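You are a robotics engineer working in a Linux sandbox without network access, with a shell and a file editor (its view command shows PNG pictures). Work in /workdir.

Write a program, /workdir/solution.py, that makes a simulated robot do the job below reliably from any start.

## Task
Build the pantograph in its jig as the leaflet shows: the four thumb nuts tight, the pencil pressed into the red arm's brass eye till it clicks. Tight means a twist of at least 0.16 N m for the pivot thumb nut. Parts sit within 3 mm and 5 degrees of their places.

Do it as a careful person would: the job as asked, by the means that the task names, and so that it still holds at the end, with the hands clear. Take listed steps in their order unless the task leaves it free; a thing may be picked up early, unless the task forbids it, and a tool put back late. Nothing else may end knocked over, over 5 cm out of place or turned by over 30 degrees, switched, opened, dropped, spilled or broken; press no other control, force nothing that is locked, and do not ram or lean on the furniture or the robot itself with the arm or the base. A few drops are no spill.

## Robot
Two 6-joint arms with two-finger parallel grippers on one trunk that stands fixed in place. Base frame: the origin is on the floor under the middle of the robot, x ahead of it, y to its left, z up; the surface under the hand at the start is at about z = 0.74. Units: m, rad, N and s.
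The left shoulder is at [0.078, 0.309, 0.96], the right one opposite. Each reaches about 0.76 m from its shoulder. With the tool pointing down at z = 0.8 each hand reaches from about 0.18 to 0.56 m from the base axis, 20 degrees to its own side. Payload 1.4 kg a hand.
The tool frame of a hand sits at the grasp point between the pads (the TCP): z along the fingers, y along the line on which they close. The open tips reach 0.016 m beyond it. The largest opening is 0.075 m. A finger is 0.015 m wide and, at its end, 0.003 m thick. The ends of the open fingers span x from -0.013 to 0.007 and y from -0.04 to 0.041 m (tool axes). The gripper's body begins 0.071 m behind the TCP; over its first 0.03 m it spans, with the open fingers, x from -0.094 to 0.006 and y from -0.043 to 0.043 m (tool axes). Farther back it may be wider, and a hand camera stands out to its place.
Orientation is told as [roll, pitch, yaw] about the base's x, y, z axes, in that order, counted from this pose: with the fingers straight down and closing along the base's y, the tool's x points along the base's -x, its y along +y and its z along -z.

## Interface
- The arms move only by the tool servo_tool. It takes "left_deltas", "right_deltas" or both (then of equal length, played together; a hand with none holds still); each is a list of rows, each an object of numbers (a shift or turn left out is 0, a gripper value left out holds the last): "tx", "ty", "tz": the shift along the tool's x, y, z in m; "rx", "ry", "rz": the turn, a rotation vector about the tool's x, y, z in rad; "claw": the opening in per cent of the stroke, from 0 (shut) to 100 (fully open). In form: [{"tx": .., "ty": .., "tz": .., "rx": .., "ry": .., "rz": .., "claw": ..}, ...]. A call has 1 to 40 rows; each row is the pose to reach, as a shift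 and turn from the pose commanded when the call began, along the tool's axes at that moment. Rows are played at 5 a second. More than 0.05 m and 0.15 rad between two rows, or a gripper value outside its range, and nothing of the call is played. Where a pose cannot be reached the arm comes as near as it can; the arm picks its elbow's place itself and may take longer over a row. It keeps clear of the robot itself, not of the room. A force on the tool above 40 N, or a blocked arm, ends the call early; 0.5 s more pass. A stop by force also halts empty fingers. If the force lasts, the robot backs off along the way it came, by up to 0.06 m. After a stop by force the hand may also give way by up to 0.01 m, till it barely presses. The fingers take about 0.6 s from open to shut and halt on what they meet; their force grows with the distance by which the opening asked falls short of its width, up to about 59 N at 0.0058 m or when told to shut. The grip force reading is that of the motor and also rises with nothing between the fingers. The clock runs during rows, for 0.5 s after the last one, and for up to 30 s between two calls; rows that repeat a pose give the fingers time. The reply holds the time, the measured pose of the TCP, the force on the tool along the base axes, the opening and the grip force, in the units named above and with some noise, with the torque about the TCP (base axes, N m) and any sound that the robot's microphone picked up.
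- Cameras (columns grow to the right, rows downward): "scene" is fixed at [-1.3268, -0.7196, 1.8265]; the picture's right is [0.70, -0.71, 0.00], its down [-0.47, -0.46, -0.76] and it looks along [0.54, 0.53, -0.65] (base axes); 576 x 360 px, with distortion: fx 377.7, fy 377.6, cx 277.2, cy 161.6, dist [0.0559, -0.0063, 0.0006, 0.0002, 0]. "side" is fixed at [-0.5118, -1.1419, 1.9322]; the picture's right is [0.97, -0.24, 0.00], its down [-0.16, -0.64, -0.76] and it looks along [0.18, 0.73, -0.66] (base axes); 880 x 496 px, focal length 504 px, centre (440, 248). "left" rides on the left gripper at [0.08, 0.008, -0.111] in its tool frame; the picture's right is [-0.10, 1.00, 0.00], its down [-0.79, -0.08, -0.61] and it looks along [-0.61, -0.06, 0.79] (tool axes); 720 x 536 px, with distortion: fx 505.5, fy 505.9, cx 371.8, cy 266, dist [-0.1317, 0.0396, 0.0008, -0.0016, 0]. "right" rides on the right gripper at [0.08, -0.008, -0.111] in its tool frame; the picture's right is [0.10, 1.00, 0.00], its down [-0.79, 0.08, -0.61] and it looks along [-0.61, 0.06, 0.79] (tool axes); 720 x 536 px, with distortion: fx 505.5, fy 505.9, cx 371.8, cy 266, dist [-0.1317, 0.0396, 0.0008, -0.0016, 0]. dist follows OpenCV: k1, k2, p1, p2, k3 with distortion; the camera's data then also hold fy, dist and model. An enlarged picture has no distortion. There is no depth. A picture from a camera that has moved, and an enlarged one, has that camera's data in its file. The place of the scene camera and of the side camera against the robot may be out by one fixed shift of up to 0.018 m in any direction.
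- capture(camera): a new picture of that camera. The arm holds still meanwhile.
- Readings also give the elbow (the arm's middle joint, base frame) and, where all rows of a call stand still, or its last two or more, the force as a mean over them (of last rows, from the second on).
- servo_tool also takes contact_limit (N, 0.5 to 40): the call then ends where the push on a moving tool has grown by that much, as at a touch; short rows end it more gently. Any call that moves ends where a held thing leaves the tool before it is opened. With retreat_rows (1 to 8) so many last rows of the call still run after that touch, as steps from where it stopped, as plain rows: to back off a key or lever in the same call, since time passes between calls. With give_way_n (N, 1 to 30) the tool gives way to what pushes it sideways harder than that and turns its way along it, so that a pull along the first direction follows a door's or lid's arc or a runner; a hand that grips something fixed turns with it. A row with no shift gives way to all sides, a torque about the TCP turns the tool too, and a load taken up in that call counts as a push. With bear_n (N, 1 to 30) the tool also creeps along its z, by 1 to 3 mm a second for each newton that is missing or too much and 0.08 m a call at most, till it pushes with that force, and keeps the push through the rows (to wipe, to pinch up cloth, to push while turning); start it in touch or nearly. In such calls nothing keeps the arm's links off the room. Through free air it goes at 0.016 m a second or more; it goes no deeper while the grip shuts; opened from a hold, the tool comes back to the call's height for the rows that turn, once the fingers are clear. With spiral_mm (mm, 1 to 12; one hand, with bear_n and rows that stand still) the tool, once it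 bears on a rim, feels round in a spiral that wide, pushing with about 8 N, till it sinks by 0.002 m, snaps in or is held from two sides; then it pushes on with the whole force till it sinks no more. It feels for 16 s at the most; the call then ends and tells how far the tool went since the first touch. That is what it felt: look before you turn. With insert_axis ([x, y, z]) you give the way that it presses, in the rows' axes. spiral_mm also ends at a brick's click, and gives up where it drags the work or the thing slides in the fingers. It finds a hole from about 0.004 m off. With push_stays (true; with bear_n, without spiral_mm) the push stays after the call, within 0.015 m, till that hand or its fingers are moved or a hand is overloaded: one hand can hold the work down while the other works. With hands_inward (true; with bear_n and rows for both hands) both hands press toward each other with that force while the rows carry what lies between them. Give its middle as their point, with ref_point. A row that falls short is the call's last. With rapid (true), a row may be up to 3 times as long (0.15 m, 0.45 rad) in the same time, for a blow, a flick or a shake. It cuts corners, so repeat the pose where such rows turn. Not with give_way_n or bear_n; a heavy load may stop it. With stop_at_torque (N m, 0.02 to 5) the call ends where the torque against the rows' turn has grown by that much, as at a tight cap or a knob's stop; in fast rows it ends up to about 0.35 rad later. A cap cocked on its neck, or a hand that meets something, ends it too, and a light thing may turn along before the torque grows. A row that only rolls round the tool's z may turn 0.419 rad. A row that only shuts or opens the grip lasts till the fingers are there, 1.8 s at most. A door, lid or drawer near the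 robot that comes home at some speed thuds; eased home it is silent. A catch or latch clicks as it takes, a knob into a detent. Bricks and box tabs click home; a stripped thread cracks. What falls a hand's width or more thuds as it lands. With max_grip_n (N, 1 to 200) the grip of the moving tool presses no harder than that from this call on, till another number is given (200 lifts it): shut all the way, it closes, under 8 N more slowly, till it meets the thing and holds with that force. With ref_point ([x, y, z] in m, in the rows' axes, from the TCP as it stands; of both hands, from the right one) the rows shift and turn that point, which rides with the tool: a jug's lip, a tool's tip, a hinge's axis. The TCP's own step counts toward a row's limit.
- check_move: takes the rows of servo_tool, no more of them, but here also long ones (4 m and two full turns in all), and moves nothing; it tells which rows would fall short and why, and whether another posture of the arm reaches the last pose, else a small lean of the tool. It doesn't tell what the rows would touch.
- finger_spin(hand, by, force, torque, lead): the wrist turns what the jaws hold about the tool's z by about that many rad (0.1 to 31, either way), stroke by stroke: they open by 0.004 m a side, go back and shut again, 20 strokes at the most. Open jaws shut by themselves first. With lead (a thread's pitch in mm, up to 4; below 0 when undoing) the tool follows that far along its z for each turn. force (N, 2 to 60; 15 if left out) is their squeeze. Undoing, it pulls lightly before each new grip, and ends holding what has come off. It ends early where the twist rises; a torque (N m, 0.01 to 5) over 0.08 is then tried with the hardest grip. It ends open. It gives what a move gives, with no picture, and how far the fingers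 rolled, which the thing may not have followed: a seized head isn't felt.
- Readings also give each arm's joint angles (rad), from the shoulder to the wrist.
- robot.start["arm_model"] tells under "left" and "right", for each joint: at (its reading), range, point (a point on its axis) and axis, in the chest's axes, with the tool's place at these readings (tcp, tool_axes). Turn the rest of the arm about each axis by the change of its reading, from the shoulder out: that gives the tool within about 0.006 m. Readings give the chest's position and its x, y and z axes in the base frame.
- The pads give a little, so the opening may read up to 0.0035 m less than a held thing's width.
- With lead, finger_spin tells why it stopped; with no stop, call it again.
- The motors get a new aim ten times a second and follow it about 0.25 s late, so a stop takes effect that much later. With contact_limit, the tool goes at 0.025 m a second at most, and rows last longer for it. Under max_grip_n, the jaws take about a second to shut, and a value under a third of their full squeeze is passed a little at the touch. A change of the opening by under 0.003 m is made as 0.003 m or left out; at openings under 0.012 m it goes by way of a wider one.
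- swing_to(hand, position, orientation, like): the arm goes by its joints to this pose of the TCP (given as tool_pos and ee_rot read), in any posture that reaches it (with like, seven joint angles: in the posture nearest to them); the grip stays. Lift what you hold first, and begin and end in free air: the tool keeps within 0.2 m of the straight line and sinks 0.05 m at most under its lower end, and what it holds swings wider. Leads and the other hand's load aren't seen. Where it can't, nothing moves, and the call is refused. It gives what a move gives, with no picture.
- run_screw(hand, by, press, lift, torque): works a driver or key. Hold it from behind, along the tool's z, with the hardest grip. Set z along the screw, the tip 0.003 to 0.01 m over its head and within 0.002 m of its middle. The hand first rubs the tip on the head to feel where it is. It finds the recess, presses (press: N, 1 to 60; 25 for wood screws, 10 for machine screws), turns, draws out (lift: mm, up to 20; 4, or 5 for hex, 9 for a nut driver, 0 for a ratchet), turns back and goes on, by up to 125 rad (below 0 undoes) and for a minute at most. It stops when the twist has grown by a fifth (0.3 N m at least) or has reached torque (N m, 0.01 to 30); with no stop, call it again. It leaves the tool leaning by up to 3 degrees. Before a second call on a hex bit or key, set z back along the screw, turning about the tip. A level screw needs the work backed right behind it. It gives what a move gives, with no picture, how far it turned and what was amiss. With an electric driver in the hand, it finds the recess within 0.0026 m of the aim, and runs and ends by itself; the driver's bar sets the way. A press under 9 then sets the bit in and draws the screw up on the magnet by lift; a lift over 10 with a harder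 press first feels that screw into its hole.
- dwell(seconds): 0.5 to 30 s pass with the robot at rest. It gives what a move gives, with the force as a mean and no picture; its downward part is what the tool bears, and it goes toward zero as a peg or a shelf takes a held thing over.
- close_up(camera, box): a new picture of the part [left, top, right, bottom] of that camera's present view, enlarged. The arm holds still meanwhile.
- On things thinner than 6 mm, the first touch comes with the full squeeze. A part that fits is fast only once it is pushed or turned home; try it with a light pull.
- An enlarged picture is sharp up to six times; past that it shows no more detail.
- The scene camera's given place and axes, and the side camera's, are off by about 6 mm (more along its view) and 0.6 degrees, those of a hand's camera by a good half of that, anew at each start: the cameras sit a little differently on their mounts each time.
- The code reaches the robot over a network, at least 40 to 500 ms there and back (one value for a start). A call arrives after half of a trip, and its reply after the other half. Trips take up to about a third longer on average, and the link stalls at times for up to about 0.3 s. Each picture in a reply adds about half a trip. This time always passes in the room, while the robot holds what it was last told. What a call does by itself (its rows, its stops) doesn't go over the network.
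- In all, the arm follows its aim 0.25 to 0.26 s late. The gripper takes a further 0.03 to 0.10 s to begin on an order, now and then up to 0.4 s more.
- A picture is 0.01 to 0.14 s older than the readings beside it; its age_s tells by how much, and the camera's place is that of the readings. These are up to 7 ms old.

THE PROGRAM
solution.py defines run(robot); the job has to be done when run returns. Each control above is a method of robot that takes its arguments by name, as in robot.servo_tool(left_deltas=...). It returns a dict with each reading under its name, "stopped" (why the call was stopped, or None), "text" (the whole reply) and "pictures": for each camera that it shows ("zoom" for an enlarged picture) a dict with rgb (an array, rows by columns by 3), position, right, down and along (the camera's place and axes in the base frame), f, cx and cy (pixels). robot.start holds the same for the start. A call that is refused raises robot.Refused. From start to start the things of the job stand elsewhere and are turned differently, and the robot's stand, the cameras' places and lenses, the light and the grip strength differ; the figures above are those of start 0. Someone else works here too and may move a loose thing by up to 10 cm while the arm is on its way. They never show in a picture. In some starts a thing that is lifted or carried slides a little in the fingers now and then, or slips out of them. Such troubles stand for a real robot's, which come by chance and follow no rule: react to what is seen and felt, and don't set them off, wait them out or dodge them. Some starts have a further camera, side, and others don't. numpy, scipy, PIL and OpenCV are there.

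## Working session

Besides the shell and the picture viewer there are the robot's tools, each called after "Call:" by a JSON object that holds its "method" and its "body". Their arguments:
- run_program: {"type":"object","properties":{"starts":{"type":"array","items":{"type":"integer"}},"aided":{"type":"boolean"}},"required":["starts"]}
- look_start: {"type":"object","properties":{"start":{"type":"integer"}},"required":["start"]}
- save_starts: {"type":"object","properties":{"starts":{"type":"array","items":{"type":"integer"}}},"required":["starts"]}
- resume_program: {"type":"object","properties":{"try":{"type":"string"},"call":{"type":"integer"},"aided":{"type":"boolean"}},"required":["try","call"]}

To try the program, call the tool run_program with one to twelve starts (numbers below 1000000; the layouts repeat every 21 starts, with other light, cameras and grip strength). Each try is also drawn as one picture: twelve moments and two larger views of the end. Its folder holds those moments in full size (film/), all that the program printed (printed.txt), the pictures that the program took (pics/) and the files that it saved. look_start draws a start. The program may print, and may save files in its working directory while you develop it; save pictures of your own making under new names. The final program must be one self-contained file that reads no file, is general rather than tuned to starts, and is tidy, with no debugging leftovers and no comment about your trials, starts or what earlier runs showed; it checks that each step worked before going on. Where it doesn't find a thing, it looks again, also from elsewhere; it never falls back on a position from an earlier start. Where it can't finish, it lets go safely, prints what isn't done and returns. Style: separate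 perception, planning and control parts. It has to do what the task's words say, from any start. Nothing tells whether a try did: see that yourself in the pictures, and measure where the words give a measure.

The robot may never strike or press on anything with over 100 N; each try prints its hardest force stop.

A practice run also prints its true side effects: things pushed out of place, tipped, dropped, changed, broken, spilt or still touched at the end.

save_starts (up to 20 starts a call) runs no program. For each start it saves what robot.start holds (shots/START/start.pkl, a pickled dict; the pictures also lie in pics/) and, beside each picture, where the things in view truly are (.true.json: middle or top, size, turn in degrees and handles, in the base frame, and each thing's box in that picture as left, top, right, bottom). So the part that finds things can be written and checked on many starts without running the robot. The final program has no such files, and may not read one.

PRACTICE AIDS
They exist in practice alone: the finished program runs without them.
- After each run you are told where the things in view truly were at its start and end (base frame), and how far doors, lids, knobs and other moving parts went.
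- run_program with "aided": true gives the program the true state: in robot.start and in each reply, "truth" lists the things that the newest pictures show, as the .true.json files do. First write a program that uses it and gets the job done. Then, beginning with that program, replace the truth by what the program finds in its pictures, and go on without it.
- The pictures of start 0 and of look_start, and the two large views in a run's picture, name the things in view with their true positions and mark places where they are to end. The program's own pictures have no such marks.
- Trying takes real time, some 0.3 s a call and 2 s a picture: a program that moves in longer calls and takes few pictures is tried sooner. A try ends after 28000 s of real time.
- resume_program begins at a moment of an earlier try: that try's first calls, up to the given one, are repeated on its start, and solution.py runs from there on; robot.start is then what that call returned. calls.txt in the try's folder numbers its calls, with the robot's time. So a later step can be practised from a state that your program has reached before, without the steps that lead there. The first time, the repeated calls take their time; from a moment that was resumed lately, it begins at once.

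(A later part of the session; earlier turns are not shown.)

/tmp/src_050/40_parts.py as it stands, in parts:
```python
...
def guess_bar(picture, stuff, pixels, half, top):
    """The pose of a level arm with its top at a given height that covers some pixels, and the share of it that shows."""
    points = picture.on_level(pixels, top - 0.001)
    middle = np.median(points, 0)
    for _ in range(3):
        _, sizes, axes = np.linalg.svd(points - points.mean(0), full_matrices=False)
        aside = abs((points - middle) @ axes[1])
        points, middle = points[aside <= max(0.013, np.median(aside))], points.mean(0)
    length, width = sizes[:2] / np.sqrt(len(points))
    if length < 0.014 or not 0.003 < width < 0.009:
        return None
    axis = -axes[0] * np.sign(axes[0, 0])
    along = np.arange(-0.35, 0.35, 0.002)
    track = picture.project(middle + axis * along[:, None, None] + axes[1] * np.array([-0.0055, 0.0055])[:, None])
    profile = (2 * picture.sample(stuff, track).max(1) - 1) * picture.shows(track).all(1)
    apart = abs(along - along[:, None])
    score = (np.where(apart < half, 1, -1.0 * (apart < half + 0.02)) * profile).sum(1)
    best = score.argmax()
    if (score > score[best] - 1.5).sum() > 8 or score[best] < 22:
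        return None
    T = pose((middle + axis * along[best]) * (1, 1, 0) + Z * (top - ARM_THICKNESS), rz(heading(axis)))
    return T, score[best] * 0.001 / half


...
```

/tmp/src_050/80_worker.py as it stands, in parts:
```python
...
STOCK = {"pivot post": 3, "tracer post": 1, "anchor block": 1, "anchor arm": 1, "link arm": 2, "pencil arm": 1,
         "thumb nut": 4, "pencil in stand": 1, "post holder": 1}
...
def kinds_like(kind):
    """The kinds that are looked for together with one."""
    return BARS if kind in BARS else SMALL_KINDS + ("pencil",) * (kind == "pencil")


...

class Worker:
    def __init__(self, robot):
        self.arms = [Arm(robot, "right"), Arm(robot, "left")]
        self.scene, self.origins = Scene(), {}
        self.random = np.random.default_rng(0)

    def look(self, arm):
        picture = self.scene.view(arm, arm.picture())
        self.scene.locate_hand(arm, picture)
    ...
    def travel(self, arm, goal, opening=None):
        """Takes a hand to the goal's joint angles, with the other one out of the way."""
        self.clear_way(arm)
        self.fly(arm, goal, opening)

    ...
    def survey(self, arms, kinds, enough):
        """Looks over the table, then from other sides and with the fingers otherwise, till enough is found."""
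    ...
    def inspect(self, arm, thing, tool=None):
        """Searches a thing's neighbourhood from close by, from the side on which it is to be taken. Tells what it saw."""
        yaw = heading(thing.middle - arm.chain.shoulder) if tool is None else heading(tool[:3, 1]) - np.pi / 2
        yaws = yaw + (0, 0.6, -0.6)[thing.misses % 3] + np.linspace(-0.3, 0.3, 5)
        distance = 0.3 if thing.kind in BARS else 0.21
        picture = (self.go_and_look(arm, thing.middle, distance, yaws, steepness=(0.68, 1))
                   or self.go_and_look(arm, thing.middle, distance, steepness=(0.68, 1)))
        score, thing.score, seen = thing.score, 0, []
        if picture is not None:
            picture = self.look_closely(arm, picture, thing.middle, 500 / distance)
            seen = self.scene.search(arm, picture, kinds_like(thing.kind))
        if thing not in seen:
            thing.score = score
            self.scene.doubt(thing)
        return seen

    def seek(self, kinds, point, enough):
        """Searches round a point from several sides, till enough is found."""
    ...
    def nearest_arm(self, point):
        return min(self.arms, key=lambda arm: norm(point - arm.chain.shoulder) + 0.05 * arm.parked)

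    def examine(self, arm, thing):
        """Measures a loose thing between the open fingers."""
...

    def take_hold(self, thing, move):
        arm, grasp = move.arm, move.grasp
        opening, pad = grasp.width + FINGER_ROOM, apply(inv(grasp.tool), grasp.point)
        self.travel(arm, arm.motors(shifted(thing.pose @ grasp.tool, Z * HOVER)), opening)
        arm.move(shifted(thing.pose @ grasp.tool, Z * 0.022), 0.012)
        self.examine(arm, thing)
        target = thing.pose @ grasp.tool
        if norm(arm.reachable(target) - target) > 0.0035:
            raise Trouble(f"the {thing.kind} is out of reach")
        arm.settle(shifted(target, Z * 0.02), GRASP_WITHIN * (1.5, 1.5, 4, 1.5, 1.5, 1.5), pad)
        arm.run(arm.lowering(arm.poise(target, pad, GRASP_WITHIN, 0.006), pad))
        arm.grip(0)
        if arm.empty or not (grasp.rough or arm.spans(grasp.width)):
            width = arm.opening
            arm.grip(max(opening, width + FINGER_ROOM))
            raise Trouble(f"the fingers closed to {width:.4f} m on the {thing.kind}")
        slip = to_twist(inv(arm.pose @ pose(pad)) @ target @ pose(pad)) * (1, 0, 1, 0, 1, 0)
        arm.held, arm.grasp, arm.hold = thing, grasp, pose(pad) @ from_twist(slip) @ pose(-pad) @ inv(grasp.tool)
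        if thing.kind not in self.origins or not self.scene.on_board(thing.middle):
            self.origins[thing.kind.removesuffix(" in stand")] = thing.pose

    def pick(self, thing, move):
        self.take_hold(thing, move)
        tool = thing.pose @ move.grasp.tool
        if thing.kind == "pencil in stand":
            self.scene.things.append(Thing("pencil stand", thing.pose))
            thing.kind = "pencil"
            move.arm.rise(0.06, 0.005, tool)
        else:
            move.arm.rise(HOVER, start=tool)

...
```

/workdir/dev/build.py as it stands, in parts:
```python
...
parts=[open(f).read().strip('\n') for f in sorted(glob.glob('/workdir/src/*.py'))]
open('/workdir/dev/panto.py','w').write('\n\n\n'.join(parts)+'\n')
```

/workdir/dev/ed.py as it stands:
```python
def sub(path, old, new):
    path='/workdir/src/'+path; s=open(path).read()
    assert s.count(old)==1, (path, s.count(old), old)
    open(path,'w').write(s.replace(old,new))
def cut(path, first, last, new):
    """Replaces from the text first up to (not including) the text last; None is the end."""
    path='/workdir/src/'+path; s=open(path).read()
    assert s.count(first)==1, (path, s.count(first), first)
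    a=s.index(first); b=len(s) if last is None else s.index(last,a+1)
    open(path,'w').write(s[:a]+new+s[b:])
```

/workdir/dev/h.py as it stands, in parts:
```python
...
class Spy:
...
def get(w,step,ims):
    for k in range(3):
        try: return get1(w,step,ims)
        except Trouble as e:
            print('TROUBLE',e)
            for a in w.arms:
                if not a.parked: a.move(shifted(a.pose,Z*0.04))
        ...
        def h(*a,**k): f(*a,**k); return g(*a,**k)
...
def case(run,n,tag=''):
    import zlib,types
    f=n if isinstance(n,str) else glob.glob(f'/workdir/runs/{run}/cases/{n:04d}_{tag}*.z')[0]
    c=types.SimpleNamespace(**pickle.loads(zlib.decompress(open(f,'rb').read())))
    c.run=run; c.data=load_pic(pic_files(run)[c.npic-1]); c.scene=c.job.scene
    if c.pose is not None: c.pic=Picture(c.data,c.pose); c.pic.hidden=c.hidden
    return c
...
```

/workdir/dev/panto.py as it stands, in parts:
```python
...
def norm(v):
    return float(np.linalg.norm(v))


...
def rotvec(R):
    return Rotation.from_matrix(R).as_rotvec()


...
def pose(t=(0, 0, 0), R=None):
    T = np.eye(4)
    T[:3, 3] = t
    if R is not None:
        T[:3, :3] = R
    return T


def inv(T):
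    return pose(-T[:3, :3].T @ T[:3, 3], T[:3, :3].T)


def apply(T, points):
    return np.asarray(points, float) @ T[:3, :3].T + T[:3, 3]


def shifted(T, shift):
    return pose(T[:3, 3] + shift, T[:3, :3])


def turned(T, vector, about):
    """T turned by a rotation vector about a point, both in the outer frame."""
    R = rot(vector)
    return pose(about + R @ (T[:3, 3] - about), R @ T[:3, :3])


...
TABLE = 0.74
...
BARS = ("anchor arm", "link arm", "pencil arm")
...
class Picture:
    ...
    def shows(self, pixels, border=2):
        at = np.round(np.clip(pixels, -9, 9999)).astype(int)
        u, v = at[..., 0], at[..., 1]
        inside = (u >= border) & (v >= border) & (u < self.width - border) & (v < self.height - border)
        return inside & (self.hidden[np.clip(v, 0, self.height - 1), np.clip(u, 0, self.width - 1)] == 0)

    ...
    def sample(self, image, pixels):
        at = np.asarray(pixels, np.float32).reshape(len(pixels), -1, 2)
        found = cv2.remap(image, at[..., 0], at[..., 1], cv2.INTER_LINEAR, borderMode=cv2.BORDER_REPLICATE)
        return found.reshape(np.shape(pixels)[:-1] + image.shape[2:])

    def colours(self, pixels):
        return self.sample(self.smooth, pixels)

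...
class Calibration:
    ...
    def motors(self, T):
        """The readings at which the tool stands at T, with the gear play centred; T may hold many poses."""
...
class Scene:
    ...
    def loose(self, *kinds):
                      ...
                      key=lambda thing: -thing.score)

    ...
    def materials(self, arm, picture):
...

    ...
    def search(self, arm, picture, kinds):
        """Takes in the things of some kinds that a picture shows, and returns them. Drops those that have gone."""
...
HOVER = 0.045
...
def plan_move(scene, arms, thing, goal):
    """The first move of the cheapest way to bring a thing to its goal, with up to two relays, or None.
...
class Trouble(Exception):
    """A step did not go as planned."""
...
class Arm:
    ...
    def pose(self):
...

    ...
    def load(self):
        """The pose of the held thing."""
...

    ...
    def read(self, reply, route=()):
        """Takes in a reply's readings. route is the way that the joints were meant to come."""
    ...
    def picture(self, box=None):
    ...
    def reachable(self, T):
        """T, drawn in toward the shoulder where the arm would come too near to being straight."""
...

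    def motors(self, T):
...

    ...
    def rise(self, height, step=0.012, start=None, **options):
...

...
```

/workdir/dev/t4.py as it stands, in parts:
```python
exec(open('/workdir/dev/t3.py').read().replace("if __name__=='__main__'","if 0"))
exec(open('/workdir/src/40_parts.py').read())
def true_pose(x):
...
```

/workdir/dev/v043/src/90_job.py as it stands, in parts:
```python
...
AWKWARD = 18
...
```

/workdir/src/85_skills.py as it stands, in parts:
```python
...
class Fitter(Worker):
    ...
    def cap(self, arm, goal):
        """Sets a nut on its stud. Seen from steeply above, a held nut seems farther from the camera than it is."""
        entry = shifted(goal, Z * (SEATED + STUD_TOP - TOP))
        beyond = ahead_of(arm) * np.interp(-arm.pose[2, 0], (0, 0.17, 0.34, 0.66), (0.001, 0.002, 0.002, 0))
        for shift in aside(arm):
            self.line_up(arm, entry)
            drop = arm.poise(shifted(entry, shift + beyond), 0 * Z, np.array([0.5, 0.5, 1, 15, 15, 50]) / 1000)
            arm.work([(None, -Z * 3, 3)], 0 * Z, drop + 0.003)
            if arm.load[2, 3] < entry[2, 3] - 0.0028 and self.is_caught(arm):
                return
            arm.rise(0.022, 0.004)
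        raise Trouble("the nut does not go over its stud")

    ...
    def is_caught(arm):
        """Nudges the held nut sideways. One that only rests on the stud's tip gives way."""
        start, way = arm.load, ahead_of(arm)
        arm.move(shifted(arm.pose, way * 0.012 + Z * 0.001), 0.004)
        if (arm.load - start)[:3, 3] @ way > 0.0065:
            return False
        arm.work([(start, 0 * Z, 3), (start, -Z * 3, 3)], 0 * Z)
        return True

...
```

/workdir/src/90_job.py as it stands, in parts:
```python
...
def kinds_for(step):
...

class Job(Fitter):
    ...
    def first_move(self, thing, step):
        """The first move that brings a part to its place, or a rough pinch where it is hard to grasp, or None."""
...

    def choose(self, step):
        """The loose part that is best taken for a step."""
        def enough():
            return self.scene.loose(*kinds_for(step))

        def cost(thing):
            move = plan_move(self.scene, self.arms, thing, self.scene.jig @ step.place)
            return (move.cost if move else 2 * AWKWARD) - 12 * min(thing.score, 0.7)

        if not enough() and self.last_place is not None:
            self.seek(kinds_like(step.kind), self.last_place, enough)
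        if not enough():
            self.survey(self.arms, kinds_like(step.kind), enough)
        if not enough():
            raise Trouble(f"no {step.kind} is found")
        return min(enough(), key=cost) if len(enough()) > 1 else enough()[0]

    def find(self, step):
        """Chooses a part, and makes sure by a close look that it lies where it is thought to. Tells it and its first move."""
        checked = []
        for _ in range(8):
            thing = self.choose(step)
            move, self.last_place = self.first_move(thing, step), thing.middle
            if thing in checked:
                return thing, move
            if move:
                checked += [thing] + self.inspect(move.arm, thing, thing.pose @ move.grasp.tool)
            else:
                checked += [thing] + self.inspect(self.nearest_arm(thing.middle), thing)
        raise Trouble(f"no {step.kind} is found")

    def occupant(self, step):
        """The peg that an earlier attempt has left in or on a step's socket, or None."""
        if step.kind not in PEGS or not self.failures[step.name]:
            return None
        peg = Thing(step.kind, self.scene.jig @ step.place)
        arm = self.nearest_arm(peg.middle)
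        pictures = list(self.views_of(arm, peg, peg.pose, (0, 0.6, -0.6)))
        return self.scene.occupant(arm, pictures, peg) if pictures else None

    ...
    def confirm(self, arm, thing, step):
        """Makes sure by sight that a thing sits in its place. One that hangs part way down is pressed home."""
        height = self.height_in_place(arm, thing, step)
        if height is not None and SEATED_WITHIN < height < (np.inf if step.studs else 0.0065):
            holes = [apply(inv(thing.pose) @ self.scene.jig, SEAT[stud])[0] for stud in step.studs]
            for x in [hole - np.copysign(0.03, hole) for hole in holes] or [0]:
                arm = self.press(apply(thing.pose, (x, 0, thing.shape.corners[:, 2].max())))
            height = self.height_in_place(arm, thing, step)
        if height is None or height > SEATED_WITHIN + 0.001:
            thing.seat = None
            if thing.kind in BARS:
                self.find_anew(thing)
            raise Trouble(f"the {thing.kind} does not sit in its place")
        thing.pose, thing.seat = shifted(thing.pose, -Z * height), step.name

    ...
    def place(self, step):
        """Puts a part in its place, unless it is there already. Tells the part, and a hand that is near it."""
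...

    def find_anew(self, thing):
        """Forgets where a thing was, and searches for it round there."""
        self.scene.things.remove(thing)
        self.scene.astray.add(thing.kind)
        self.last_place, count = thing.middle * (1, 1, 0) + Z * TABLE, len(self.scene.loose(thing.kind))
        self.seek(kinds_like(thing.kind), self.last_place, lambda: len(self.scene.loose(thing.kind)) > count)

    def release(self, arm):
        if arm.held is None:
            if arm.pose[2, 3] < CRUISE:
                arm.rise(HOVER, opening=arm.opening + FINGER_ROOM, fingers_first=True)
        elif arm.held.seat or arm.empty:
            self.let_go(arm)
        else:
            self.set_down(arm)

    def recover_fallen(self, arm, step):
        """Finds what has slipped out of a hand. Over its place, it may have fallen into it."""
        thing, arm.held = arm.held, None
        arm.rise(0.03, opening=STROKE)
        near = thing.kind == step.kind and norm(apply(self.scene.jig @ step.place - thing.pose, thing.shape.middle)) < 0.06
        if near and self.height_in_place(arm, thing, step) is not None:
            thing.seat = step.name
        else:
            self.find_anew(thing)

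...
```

```bash
cd /workdir && python - <<'EOF'
import sys; sys.path.insert(0,'/workdir/dev')
from ed import *
sub('85_skills.py','if arm.load[2, 3] < entry[2, 3] - 0.0028 and self.is_caught(arm):','low = arm.load[2, 3] < entry[2, 3] - 0.0028\n            if self.is_caught(arm) and low:')
sub('85_skills.py','way * 0.012 + Z * 0.001','way * 0.012 + Z * 0.0015')
cut('90_job.py','    def choose(self, step):','    def occupant(self, step):','''    def choose(self, step):
        """The loose part that is best taken for a step: after a failure, one that lies at the step's place."""
        goal = self.scene.jig @ step.place

        def found():
            return self.scene.loose(*kinds_for(step))

        def cost(thing):
            move = plan_move(self.scene, self.arms, thing, goal)
            return (move.cost if move else 2 * AWKWARD) - 12 * min(thing.score, 0.7)

        if not found() and self.last_place is not None:
            self.seek(kinds_like(step.kind), self.last_place, found)
        if not found():
            self.survey(self.arms, kinds_like(step.kind), found)
        if not found():
            raise Trouble(f"no {step.kind} is found")
        fallen = [thing for thing in found() if self.failures[step.name] and norm((thing.middle - goal[:3, 3])[:2]) < 0.035]
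        left = STOCK.get(step.kind, 1) - sum(thing.kind == step.kind for thing in self.scene.things if thing.seat)
        likely = fallen or found()[:max(left, 1)]
        return min(likely, key=cost) if len(likely) > 1 else likely[0]

    def find(self, step):
        """Chooses a part, and makes sure by a close look that it is still there. Tells it and its first move."""
        checked = []
        for _ in range(10):
            thing = self.choose(step)
            move, self.last_place = self.first_move(thing, step), thing.middle
            if thing in checked:
                return thing, move
            arm, tool = (move.arm, thing.pose @ move.grasp.tool) if move else (self.nearest_arm(thing.middle), None)
            checked += self.inspect(arm, thing, tool)
            checked += [thing] * (thing.misses > 1)
        raise Trouble(f"no {step.kind} is found")

''')
sub('90_job.py','''            thing.seat = None
            if thing.kind in BARS:
                self.find_anew(thing)
            raise''','''            self.find_anew(thing)
            raise''')
cut('90_job.py','    def find_anew(self, thing):','    def release(self, arm):','''    def find_anew(self, thing):
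        """Forgets where a thing was, and searches for it round there."""
        self.scene.things = [other for other in self.scene.things if other is not thing]
        self.scene.astray.add(thing.kind)
        count = len(self.scene.loose(thing.kind))
        self.seek(kinds_like(thing.kind), thing.middle * (1, 1, 0) + Z * TABLE, lambda: len(self.scene.loose(thing.kind)) > count)

''')
sub('90_job.py','''        thing, arm.held = arm.held, None
        arm.rise(0.03''','''        thing = arm.held
        thing.pose, arm.held = arm.load, None
        arm.rise(0.03''')
sub('80_worker.py','self.random = np.random.default_rng(0)','self.random, self.misses = np.random.default_rng(0), 0')
sub('80_worker.py','(0, 0.6, -0.6)[thing.misses % 3]','(0, 0.6, -0.6)[self.misses % 3]')
sub('80_worker.py','''        if thing not in seen:
            thing.score = score
''','''        self.misses = 0 if thing in seen else self.misses + 1
        if self.misses:
            thing.score = score
''')
sub('40_parts.py','''    profile = (2 * picture.sample(stuff, track).max(1) - 1) * picture.shows(track).all(1)
''','''    dazzled = picture.colours(track).max((1, 2)) > 245
    profile = np.maximum(2 * picture.sample(stuff, track).max(1), dazzled) - 1
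    profile *= picture.shows(track).all(1)
''')
sub('80_worker.py','''        self.travel(arm, arm.motors(shifted(thing.pose @ grasp.tool, Z * HOVER)), opening)
        arm.move(shifted(thing.pose @ grasp.tool, Z * 0.022), 0.012)
        self.examine(arm, thing)
        target = thing.pose @ grasp.tool
        if norm(arm.reachable(target) - target) > 0.0035:
            raise Trouble(f"the {thing.kind} is out of reach")
''','''        planned = thing.pose @ grasp.tool
        self.travel(arm, arm.motors(shifted(planned, Z * HOVER)), opening)
        arm.move(shifted(planned, Z * 0.022), 0.012)
        self.examine(arm, thing)
        ideal = thing.pose @ grasp.tool
        target = within_reach(arm, ideal, planned, pad)
''')
sub('80_worker.py','inv(arm.pose @ pose(pad)) @ target @ pose(pad))','inv(arm.pose @ pose(pad)) @ ideal @ pose(pad))')
sub('80_worker.py','''class Worker:''','''def within_reach(arm, tool, planned, pad):
    """A tool pose as it is or, at the edge of the reach, turned about its pads toward the pose that was planned."""
    for share in (0, 0.5, 1):
        target = turned(tool, rotvec(planned[:3, :3] @ tool[:3, :3].T) * share, apply(tool, pad))
        if norm(arm.reachable(target) - target) < 0.0035:
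            return target
    raise Trouble("the part is out of reach")


class Worker:''')
sub('80_worker.py','''        self.take_hold(thing, move)
        tool = thing.pose @ move.grasp.tool
''','''        tool = self.take_hold(thing, move)
''')
sub('80_worker.py','''    def take_hold(self, thing, move):
''','''    def take_hold(self, thing, move):
        """Shuts the fingers on a thing. Tells the pose at which the tool was aimed."""
''')
sub('80_worker.py','''            self.origins[thing.kind.removesuffix(" in stand")] = thing.pose
''','''            self.origins[thing.kind.removesuffix(" in stand")] = thing.pose
        return target
''')
EOF
python dev/build.py; for r in 74 81 76; do echo == $r; python /tmp/fb.py 050_start$r 9 2>&1 | tail -22; done
```

```text
== 74
   guess 0.15200000000000002 23 (array([1203. , -274.6,  756. ]), np.float64(0.23))
     fit 0.48 85 [1201.9 -269.4  756. ] yaw 168 tilt 0.2
   guess 0.15200000000000002 21 None
   guess 0.15200000000000002 19 None
   guess 0.15200000000000002 17 None
[]
33 left [ 327.9  291.3 1043.8]
   guess 0.15200000000000002 631 (array([451.2, 196.3, 756. ]), np.float64(0.57))
     fit 0.97 97 [449.1 195.7 756.2] yaw -165 tilt 0.3
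   guess 0.0818 1184 None
   guess 0.0818 1099 (array([440.3, 235. , 756. ]), np.float64(1.19))
     fit 0.79 110 [438.5 234.3 756. ] yaw -165 tilt 0.2
   guess 0.15200000000000002 1364 (array([430.8, 273.1, 756. ]), np.float64(0.82))
     fit 0.95 87 [428.  272.7 756. ] yaw -165 tilt 0.5
[('anchor arm', np.float64(0.82)), ('link arm', 0.79), ('pencil arm', np.float64(0.94))]
35 left [ 250.7   63.  1043.2]
   guess 0.15200000000000002 307 (array([ 318.2, -219. ,  756. ]), np.float64(0.16))
     fit 0.3 65 [ 318.7 -219.8  756. ] yaw 93 tilt 0.2
   guess 0.15200000000000002 40 None
   guess 0.15200000000000002 21 None
   guess 0.15200000000000002 7 None
[]
== 81
31 left [439.8 200.5 950.4]
   guess 0.0818 18 None
   guess 0.0818 18 None
   guess 0.15200000000000002 29 None
   guess 0.15200000000000002 25 None
   guess 0.15200000000000002 20 (array([1271.3,  -60.9,  756. ]), np.float64(0.25))
     fit 0.3 77 [1271.   -57.2  756. ] yaw 176 tilt 0.1
[]
33 left [ 331.1  398.7 1032.2]
   guess 0.15200000000000002 1537 None
   guess 0.0818 1019 (array([488.3, 426.1, 756. ]), np.float64(1.17))
     fit 0.77 110 [486.7 426.8 755.9] yaw 175 tilt 0.4
   guess 0.0818 836 (array([493.6, 505.8, 756. ]), np.float64(1.04))
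     fit 0.55 104 [493.2 507.  756. ] yaw 175 tilt 0.1
   guess 0.15200000000000002 1573 (array([492., 466., 756.]), np.float64(1.0))
     fit 0.83 95 [489.  467.3 756. ] yaw 175 tilt 0.3
[('link arm', 0.77), ('pencil arm', 0.83)]
35 left [ 264.7  195.5 1046.7]
   guess 0.15200000000000002 19 None
   guess 0.15200000000000002 8 None
[]
== 76
     fit 0.35 68 [1079.4  240.4  756. ] yaw -168 tilt 0.0
   guess 0.15200000000000002 33 None
   guess 0.15200000000000002 31 None
   guess 0.15200000000000002 9 None
[]
33 left [ 300.9  489.5 1028.5]
   guess 0.15200000000000002 1488 None
   guess 0.15200000000000002 55 None
   guess 0.0818 817 (array([475.8, 602.5, 756. ]), np.float64(1.17))
     fit 0.59 110 [474.7 603.  755.9] yaw -178 tilt 0.0
   guess 0.0818 696 (array([473.9, 522.9, 756. ]), np.float64(0.74))
     fit 0.87 64 [476.  522.4 755.9] yaw -178 tilt 0.2
   guess 0.15200000000000002 1483 (array([472.4, 562.6, 756. ]), np.float64(0.84))
     fit 0.83 122 [474.5 562.7 756.3] yaw -178 tilt 0.4
   guess 0.15200000000000002 55 None
[('link arm', np.float64(0.82)), ('pencil arm', 0.83)]
35 left [ 228.6  289.8 1055.7]
   guess 0.15200000000000002 497 None
   guess 0.15200000000000002 64 None
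   guess 0.15200000000000002 50 None
   guess 0.15200000000000002 24 None
[]
```

```bash
cd /workdir && cat > /tmp/yb.py <<'EOF'
exec(open('/workdir/dev/h.py').read())
ims=[]
for s in (81,76):
    c=case(f'050_start{s}',33,'search'); m=c.scene.materials(c.arm,c.pic)
    y=m['yellow']
    ims.append(np.hstack([c.pic.rgb[::-1,::-1,::-1],cv2.cvtColor((y*255).astype(np.uint8),cv2.COLOR_GRAY2BGR)[::-1,::-1]]))
cv2.imwrite('/workdir/m1.png',np.vstack(ims))
EOF
python /tmp/yb.py
```

```text
(no output)
```

View /workdir/m1.png

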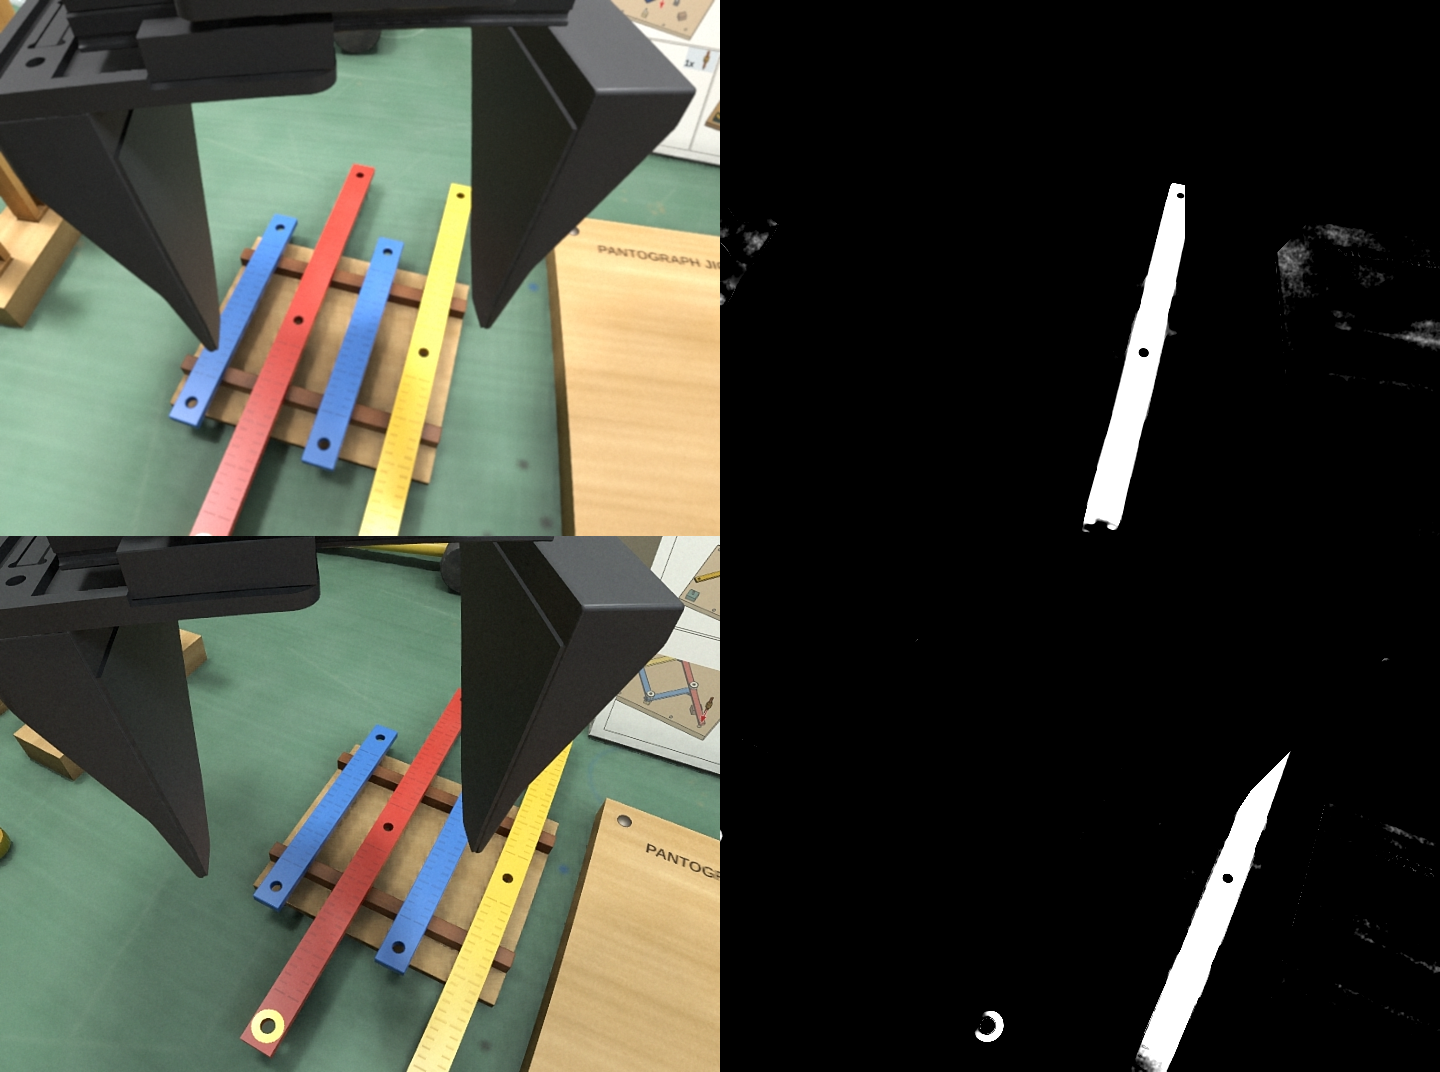

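```bash
cd /workdir && grep -n "prepared" runs/050_start73/printed.txt | cut -c1-700; sed -n '44,60p' runs/050_start73/printed.txt | cut -c1-200; grep -n "prepared" runs/050_start76/printed.txt | cut -c1-700; grep -n -A12 "STEP tracer$" runs/050_start76/printed.txt | head -70 | cut -c1-200
```

```text
2:[53 112s] prepared [385.7  23.1 760. ] yaw 1 tilt 0.0 [('pencil i', np.float64(0.76), 42, -28), ('anchor b', np.float64(0.75), 34, -31), ('thumb nu', np.float64(0.8), 35, -25), ('thumb nu', np.float64(0.76), 34, -15), ('post hol', np.float64(0.65), 57, -31), ('pivot po', np.float64(0.81), 51, -23), ('pivot po', np.float64(0.79), 42, -37), ('pivot po', np.float64(0.7), 78, -37), ('thumb nu', np.float64(0.76), 67, -15), ('tracer p', np.float64(0.73), 68, 3), ('link arm', 0.76, 47, 43), ('link arm', 0.76, 50, 35), ('pencil a', 0.82, 48, 39), ('thumb nu', np.float64(0.75), 37, -38), ('anchor a', 0.61, 51, 31), ('tracer p', np.float64(0.52), 48, 30)]
[ck 176 call 176 t=287]
[176 287s] STEP tracer
[178 294s]  inspect: not seen tracer post [481.2 300.1 748.8] True
[178 294s]  pick tracer post 0.37 left RELAY 12.5 0.018  [484 303 759] L11 y16 -> [407  95 779] L0 y61 lying
[181 303s]   nofix
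[182 303s]   measure hidden
[196 318s]   hold 0.47 71 [ 0.4 -0.9  4.9] [ 0.1  3.7 -0.3] 0.0175
[197 322s]   work [24.6 75.5  7.2] tilt 89.9 [-0.1, 0.3, 1.3] 
[201 328s]   nofix
[201 328s]  inspect: not seen tracer post [404.9  92.  767.1] False
[201 328s]  pick tracer post 0.55 left final 5.6 0.006  [421 117 780] L39 y-118 -> [376  23 790] L48 y1 lying
[204 339s]   nofix
[205 339s]   measure tracer post 0.3 83 [ 4.8 11.   0.4] [446.5 167.4 768.1] yaw -139 tilt 86.7
tracer: the tracer post is not where it was
[205 339s] REGROUP [('left', None, 0.0184)]
[ck 206 call 206 t=342]
[206 342s] STEP tracer
3:[75 175s] prepared [340.2 217.7 760. ] yaw 2 tilt 0.0 [('pivot po', np.float64(0.7), 33, -4), ('pivot po', np.float64(0.74), 45, -3), ('thumb nu', np.float64(0.75), 28, -6), ('thumb nu', np.float64(0.7), 38, -4), ('thumb nu', np.float64(0.71), 51, -2), ('post hol', np.float64(0.6), 53, -11), ('thumb nu', np.float64(0.78), 65, -4), ('tracer p', np.float64(0.81), 62, 12), ('anchor b', np.float64(0.71), 30, 2), ('pivot po', np.float64(0.7), 29, 20), ('link arm', 0.87, 48, 52), ('anchor a', 0.89, 48, 48), ('link arm', 0.59, 48, 60), ('tracer p', np.float64(0.54), 45, 48), ('pencil i', np.float64(0.54), 41, -11)]
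121:[512 857s] STEP tracer
122-[514 862s]   nofix
123-[514 862s]  inspect: not seen tracer post [446.5 481.  759. ] True
124-[514 862s]  pick tracer post 0.39 left final 3.0 0.006  [443 480 791] L20 y17 -> [336 217 795] L20 y17 
125-[518 869s]   measure tracer post 0.46 61 [-13.   -1.7  -3.9] [433.6 479.2 736.1] yaw 1 tilt 2.6
126-tracer: the tracer post is not where it was
127-[518 869s] REGROUP [('left', None, 0.0181)]
128-[ck 519 call 519 t=872]
129:[519 872s] STEP tracer
130-[528 882s]   occupant None
131-[530 890s]  pick tracer post 0.84 left RELAY 15.0 0.018  [623 122 759] L30 y-61 -> [364 297 779] L35 y62 lying
132-[533 897s]   measure tracer post 0.81 75 [ 0.9 -2.2  0.3] [634.7  99.7 747.3] yaw -144 tilt 90.1
133-[545 914s]   hold 0.83 41 [ 0.5 -0.  -1.3] [-0.1 -1.2 -0.1] 0.017
134-[546 917s]   work [24.1 74.2  7.8] tilt 89.7 [-0.6, -0.4, 5.6] 
135-[550 928s]  pick tracer post 0.69 left final 7.3 0.006  [352 275 779] L41 y-118 -> [340 228 790] L48 y-88 lying
136-[554 933s]   measure tracer post 0.6 71 [ 0.4 -0.4 -0.5] [373.5 314.4 767.8] yaw 45 tilt 90.8
137-tracer: the left arm was stopped: stopped in row 3 (left hand): the held thing left the tool; the commanded pose is now the measured one
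138-[569 948s] REGROUP [('left', 'tracer post', 0.0)]
139-[570 950s] seek [364.4 297.7 740. ]
140-[ck 572 call 572 t=956]
141:[572 956s] STEP tracer
142-[581 966s]   occupant None
143-[583 974s]  pick tracer post 0.72 left final 9.9 0.006  [358 278 780] L40 y-115 -> [340 228 790] L48 y-88 lying
144-[587 982s]   measure tracer post 0.63 71 [ 0.8 -0.8 -0.9] [378.4 317.5 767.4] yaw -47 tilt 89.7
145-[597 996s]   hold 0.93 56 [-2.2  0.2  5.7] [1.5 2.8 1.3] 0.0044
146-[600 998s]   hold 0.94 57 [-2.7  0.2  6. ] [1.5 4.1 1.2] 0.0044
147-[610 1012s]   work [-12.5   9.4  -2.3] tilt 1.0 [-2.8, 2.9, 14.2] 
148-tracer: the tracer post does not go into its socket
149-[611 1014s] REGROUP [('left', 'tracer post', 0.0044)]
150-[615 1021s]   hold 0.78 60 [-3.   0.1  4.9] [1.5 8.6 1.2] 0.0044
151-[616 1024s]   work [ 190.1 -150.3   25.9] tilt 1.0 [0.4, -0.6, 2.8] 
152-[ck 618 call 618 t=1027]
153:[618 1027s] STEP tracer
154-[627 1037s]   occupant None
155-[629 1043s]  inspect: not seen tracer post [535.8  74.6 777.9] False
156-[629 1043s]  pick tracer post 0.74 left RELAY 13.8 0.018  [511  81 778] L11 y-24 -> [362 299 778] L10 y92 lying
157-[633 1051s]   measure tracer post 0.86 78 [ 1.1  0.1 -1.4] [532.2  72.4 767.7] yaw -41 tilt 90.7
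158-[642 1065s]   hold 0.74 48 [ 0.6 -0.2  1.8] [ 0.   2.2 -0.4] 0.017
159-[643 1068s]   work [22.9 75.3  7.1] tilt 89.9 [-0.4, 0.3, 3.4] 
160-[647 1081s]  pick tracer post 0.6 left final 9.4 0.006  [360 275 780] L39 y-89 -> [340 228 790] L48 y-88 lying
161-[651 1087s]   measure tracer post 0.92 70 [-0.2 -0.3 -4.1] [359.7 320.  763.6] yaw -58 tilt 85.3
162-tracer: the left arm was stopped: stopped in row 15 (left hand): the held thing left the tool; the commanded pose is now the measured one
163-[658 1100s] REGROUP [('left', 'tracer post', 0.0)]
164-[659 1102s] seek [360.4 301.1 740. ]
165-[ck 665 call 665 t=1114]
166:[665 1114s] STEP tracer
167-[674 1125s]   occupant None
168-[676 1133s]  pick tracer post 0.72 left RELAY 14.4 0.018  [264 255 760] L10 y28 -> [363 286 780] L10 y-88 lying
169-[680 1141s]   measure tracer post 0.83 83 [ 0.5  0.2 -1.9] [281.4 263.2 746.8] yaw -28 tilt 90.8
170-[688 1154s]   hold 0.78 56 [ 1.4  0.  -0.9] [ 0.  -1.2  0.1] 0.017
171-[689 1157s]   work [23.4 73.8  6.9] tilt 90.5 [0.5, 0.0, 2.2] 
172-[693 1170s]  inspect: not seen tracer post [361.1 284.4 767. ] False
173-[693 1170s] seek [361.1 284.4 767. ]
174-[697 1182s]  inspect: not seen tracer post [359.6 285.  768.8] False
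175-[697 1182s] seek [359.6 285.  768.8]
176-[701 1194s]  inspect: not seen tracer post [359.6 284.9 768.8] False
177-[701 1194s] seek [359.6 284.9 768.8]
178-[705 1206s]  inspect: not seen tracer post [359.6 285.  768.8] False
--
190:[721 1254s] STEP tracer
191-[730 1266s]   occupant None
192-[730 1266s] seek [359.6 285.  768.8]
193-[734 1280s]  inspect: not seen tracer post [359.6 285.  768.8] False
194-[734 1280s] seek [359.6 285.  768.8]
195-[738 1294s]  pick tracer post 0.61 left RELAY 10.3 0.018  [359 283 779] L3 y92 -> [448  80 779] L0 y-58 lying
196-[742 1300s]   measure tracer post 0.76 75 [0.2 0.5 0.1] [360.3 266.3 768. ] yaw 70 tilt 89.1
197-[749 1314s]   hold 0.8 48 [ 0.  -0.  -1.1] [ 0.  -0.1 -0.1] 0.017
198-[750 1317s]   work [ 106.9 -150.3    8.1] tilt 90.1 [0.2, -0.1, 3.6] 
199-[756 1332s]  inspect: not seen tracer post [448.5  78.4 768.1] False
200-[756 1332s] seek [448.5  78.4 768.1]
```

```bash
cd /workdir && python - <<'EOF'
import re,glob,numpy as np
for f in sorted(glob.glob('runs/04[79]_start*/printed.txt')+glob.glob('runs/050_start*/printed.txt')):
    L=open(f).read().split('\n')
    for i,l in enumerate(L):
        m=re.search(r'pick (\w+ \w+) \S+ (\w+) (\w+) \S+ 0.006 +\[(.*?)\] L(\d+) y(\S+) -> \[.*?\] L(\d+) .*lying',l)
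        if not m: continue
        s=f"{f.split('/')[1][4:]} {m.group(1)[:6]} {m.group(2)} L{m.group(5)} y{m.group(6)} ->L{m.group(7)} z{m.group(4).split()[2]}"
        for k in L[i+1:i+12]:
            if ' pick ' in k or 'STEP' in k: break
            q=re.search(r'measure \w+ \w+ (\S+) \d+ \[(.*?)\] \[(.*?)\] yaw \S+ tilt (\S+)',k)
            if q: s+=f' meas {q.group(1)} z{q.group(3).split()[2]} t{q.group(4)}'
            q=re.search(r' hold (\S+) \d+ \[(.*?)\] \[(.*?)\]',k)
            if q and 'hold' not in s:
                h=np.array(q.group(2).split(),float); a=np.radians(float(m.group(5)))
                s+=f' hold {h[0]:+.1f} {h[2]:+.1f} below {h[2]*np.cos(a)-h[0]*np.sin(a):+.1f} out {h[2]*np.sin(a)+h[0]*np.cos(a):+.1f} sw {q.group(3).split()[1]}'
            q=re.match(r'[a-z ]+: (.*)',k)
            if q: s+=' !! '+q.group(1)[-70:]
        print(s)
EOF
```

```text
start33 tracer right L32 y122 ->L58 z779 meas 0.9 z766.6 t92.1 hold -1.0 +2.1 below +2.3 out +0.3 sw 13.1 !! the tracer post does not go into its socket
start33 tracer left L33 y62 ->L58 z777 meas 0.71 z765.6 t89.0 hold -0.5 +2.6 below +2.5 out +1.0 sw 9.1
start34 tracer left L46 y-63 ->L44 z757 meas 0.98 z748.7 t89.4 hold +4.3 -1.5 below -4.1 out +1.9 sw -4.3
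start35 pivot  left L33 y-150 ->L58 z779 meas 0.69 z770.3 t91.7 hold +0.7 -0.3 below -0.6 out +0.4 sw -0.
start35 tracer left L33 y58 ->L58 z779 meas 0.64 z769.8 t93.0 !! the fingers closed to 0.0167 m on the tracer post
start35 tracer left L34 y58 ->L58 z779 meas 0.76 z768.6 t95.9 hold +1.2 +0.6 below -0.2 out +1.3 sw -5.3
start36 tracer left L46 y-71 ->L44 z757 meas 0.9 z749. t89.2 hold -1.6 +0.5 below +1.5 out -0.8 sw 7.4 !! the tracer post does not sit in its place
start36 tracer left L33 y-90 ->L58 z779 meas 0.65 z766.8 t92.3 hold +0.4 -0.1 below -0.3 out +0.3 sw -1.6
start37 tracer left L46 y-31 ->L44 z777 meas 0.96 z768.5 t89.9 hold +3.7 -0.4 below -2.9 out +2.3 sw -4.9 !! the tracer post does not sit in its place
start38 pivot  left L35 y89 ->L58 z778 meas 0.78 z769.8 t91.7 hold +0.7 -0.0 below -0.4 out +0.6 sw 1.9
start38 tracer left L46 y28 ->L44 z777 meas 0.87 z768.9 t90.1 hold -6.1 +2.2 below +5.9 out -2.7 sw 6. !! the tracer post does not sit in its place
start39 pivot  right L42 y152 ->L48 z777 meas 0.75 z766.7 t91.1 hold +0.5 +1.3 below +0.6 out +1.2 sw 0.9
start40 pivot  right L47 y29 ->L44 z776 meas 0.74 z768.4 t89.8 hold -3.0 -2.4 below +0.6 out -3.8 sw 6.8
start40 tracer left L34 y59 ->L58 z779 meas 0.62 z769.2 t91.9 hold -1.0 +3.8 below +3.7 out +1.3 sw 4.3
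start54 tracer left L30 y-117 ->L58 z780 meas 0.75 z766.1 t89.0 hold +0.8 +0.5 below +0.0 out +0.9 sw 3.2
start55 tracer left L42 y-118 ->L48 z779 meas 0.66 z768. t91.8 !! s are from after the stop); the commanded pose is now the measured one
start55 tracer left L42 y-91 ->L48 z779 meas 0.78 z769.4 t94.9 !! the fingers closed to 0.0000 m on the tracer post
start55 tracer left L41 y-91 ->L48 z779 meas 0.86 z766.3 t90.0 hold -5.1 +6.4 below +8.2 out +0.3 sw 4.2 !! the tracer post does not go into its socket
start55 tracer right L39 y-60 ->L48 z780 meas 0.84 z764.2 t86.1 hold -0.7 +0.1 below +0.5 out -0.5 sw 3.8
start56 pivot  left L42 y-149 ->L48 z779 meas 0.92 z768.7 t90.8 hold +0.6 +9.9 below +7.0 out +7.1 sw -1.8
start56 tracer right L13 y21 ->L50 z772 meas 0.49 z742. t64.0 !! the tracer post is not where it was
start56 tracer left L33 y59 ->L58 z779 meas 0.74 z769. t91.1 hold +1.7 +1.4 below +0.2 out +2.2 sw -0.9
start57 tracer left L44 y-151 ->L41 z777 meas 0.8 z766.2 t86.7 hold -3.2 +3.9 below +5.0 out +0.4 sw 2.2
start58 tracer left L32 y-150 ->L58 z779 meas 0.74 z767.7 t91.5 hold +2.3 +1.3 below -0.1 out +2.6 sw -1.2
start59 pivot  left L41 y89 ->L48 z779 meas 0.86 z767.1 t90.2 hold -1.5 +6.4 below +5.8 out +3.1 sw 2.4
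start59 tracer left L40 y119 ->L48 z780 meas 0.85 z767.1 t90.5 hold +0.4 +1.5 below +0.9 out +1.3 sw 1.2
start60 pivot  right L42 y152 ->L48 z777 meas 0.81 z768.4 t90.6 hold +1.0 +1.4 below +0.4 out +1.7 sw -0.
start60 tracer left L31 y-86 ->L58 z780 meas 0.84 z767. t90.6 !! e held thing left the tool; the commanded pose is now the measured one
start60 tracer left L31 y-89 ->L58 z780 meas 0.85 z766.9 t90.3 hold -0.5 +2.4 below +2.3 out +0.8 sw 3.1
start61 pivot  left L32 y-121 ->L58 z779 meas 0.79 z771.2 t92.0 hold +4.0 +2.5 below +0.0 out +4.7 sw -7.5
start61 tracer left L34 y59 ->L58 z778 meas 0.7 z767.4 t90.0 hold +0.5 +0.3 below -0.0 out +0.6 sw 2.4
start62 tracer left L32 y-148 ->L58 z779 meas 0.82 z769.2 t93.1 hold +1.4 +1.8 below +0.8 out +2.1 sw -2.3
start67 tracer left L32 y-151 ->L58 z779 meas 0.82 z767.1 t90.8 hold +2.4 +1.0 below -0.4 out +2.6 sw -0.1
start69 pivot  left L34 y-117 ->L58 z779 meas 0.66 z768.9 t90.9 hold -0.2 +2.0 below +1.8 out +1.0 sw 0.1
start69 tracer left L30 y-117 ->L58 z780 meas 0.74 z766.5 t90.4 hold +0.2 +3.5 below +2.9 out +1.9 sw 6.
start70 tracer right L40 y-88 ->L48 z780 meas 0.9 z767.6 t90.8 hold +0.8 +0.6 below -0.1 out +1.0 sw -0.7
start71 tracer left L32 y-148 ->L58 z779 meas 0.59 z767.9 t91.1 hold -3.8 +10.5 below +10.9 out +2.3 sw 8.7
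start72 tracer right L40 y-62 ->L48 z780 meas 0.89 z768.1 t92.0 hold +2.7 +10.2 below +6.1 out +8.6 sw -2.6
start73 tracer left L39 y-118 ->L48 z780 meas 0.3 z768.1 t86.7 !! the tracer post is not where it was
start73 tracer left L34 y59 ->L58 z778 meas 0.74 z769.1 t91.1 hold +0.7 +0.3 below -0.1 out +0.7 sw 0.8
start74 tracer right L40 y-90 ->L48 z780 meas 0.75 z764.5 t85.4 hold +1.1 +1.2 below +0.2 out +1.6 sw 4.3
start75 tracer left L31 y-118 ->L58 z780 meas 0.75 z768.3 t89.6 hold -0.4 +2.1 below +2.0 out +0.7 sw 3.9
start76 pivot  left L33 y94 ->L58 z779 meas 0.81 z769. t97.4 hold -0.4 +3.5 below +3.2 out +1.6 sw 1.4
start76 tracer left L41 y-118 ->L48 z779 meas 0.6 z767.8 t90.8 !! e held thing left the tool; the commanded pose is now the measured one
start76 tracer left L40 y-115 ->L48 z780 meas 0.63 z767.4 t89.7 hold -2.2 +5.7 below +5.8 out +2.0 sw 2.8 !! the tracer post does not go into its socket
start76 tracer left L39 y-89 ->L48 z780 meas 0.92 z763.6 t85.3 !! e held thing left the tool; the commanded pose is now the measured one
start76 tracer right L38 y-60 ->L48 z780 meas 0.92 z766.7 t90.3 hold +3.3 +4.1 below +1.2 out +5.1 sw 0.3
start77 pivot  left L34 y-150 ->L58 z778 meas 0.63 z769.4 t92.7 hold +1.6 +1.4 below +0.3 out +2.1 sw -1.2
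start77 tracer left L35 y58 ->L58 z778 meas 0.6 z768.7 t90.7 hold +0.0 +0.3 below +0.2 out +0.2 sw 0.3
start78 tracer left L33 y59 ->L58 z779 meas 0.08 z769.1 t91.3 !! the tracer post is not where it was
start78 tracer left L31 y-91 ->L58 z780 meas 0.88 z763.7 t89.9 hold -0.5 +4.1 below +3.8 out +1.7 sw 2.3
start79 tracer left L32 y-151 ->L58 z779 meas 0.8 z767.7 t90.9 hold +0.7 +1.9 below +1.2 out +1.6 sw 3.7
start80 pivot  left L32 y89 ->L58 z779 meas 0.92 z767.6 t89.2 hold +1.3 +0.7 below -0.1 out +1.5 sw 1.1
start80 tracer left L40 y119 ->L48 z780 meas 0.71 z766.8 t90.6 hold +0.4 +2.2 below +1.4 out +1.7 sw 2.6
start81 pivot  right L42 y152 ->L48 z777 meas 0.94 z767.4 t89.9 hold +1.9 +3.8 below +1.6 out +4.0 sw 1.8
start81 tracer left L30 y-147 ->L58 z780 meas 0.78 z766.7 t90.0 !! e held thing left the tool; the commanded pose is now the measured one
start81 tracer left L41 y-161 ->L48 z779 meas 0.71 z767.1 t91.1 hold -0.2 +2.6 below +2.1 out +1.6 sw 1.9
```

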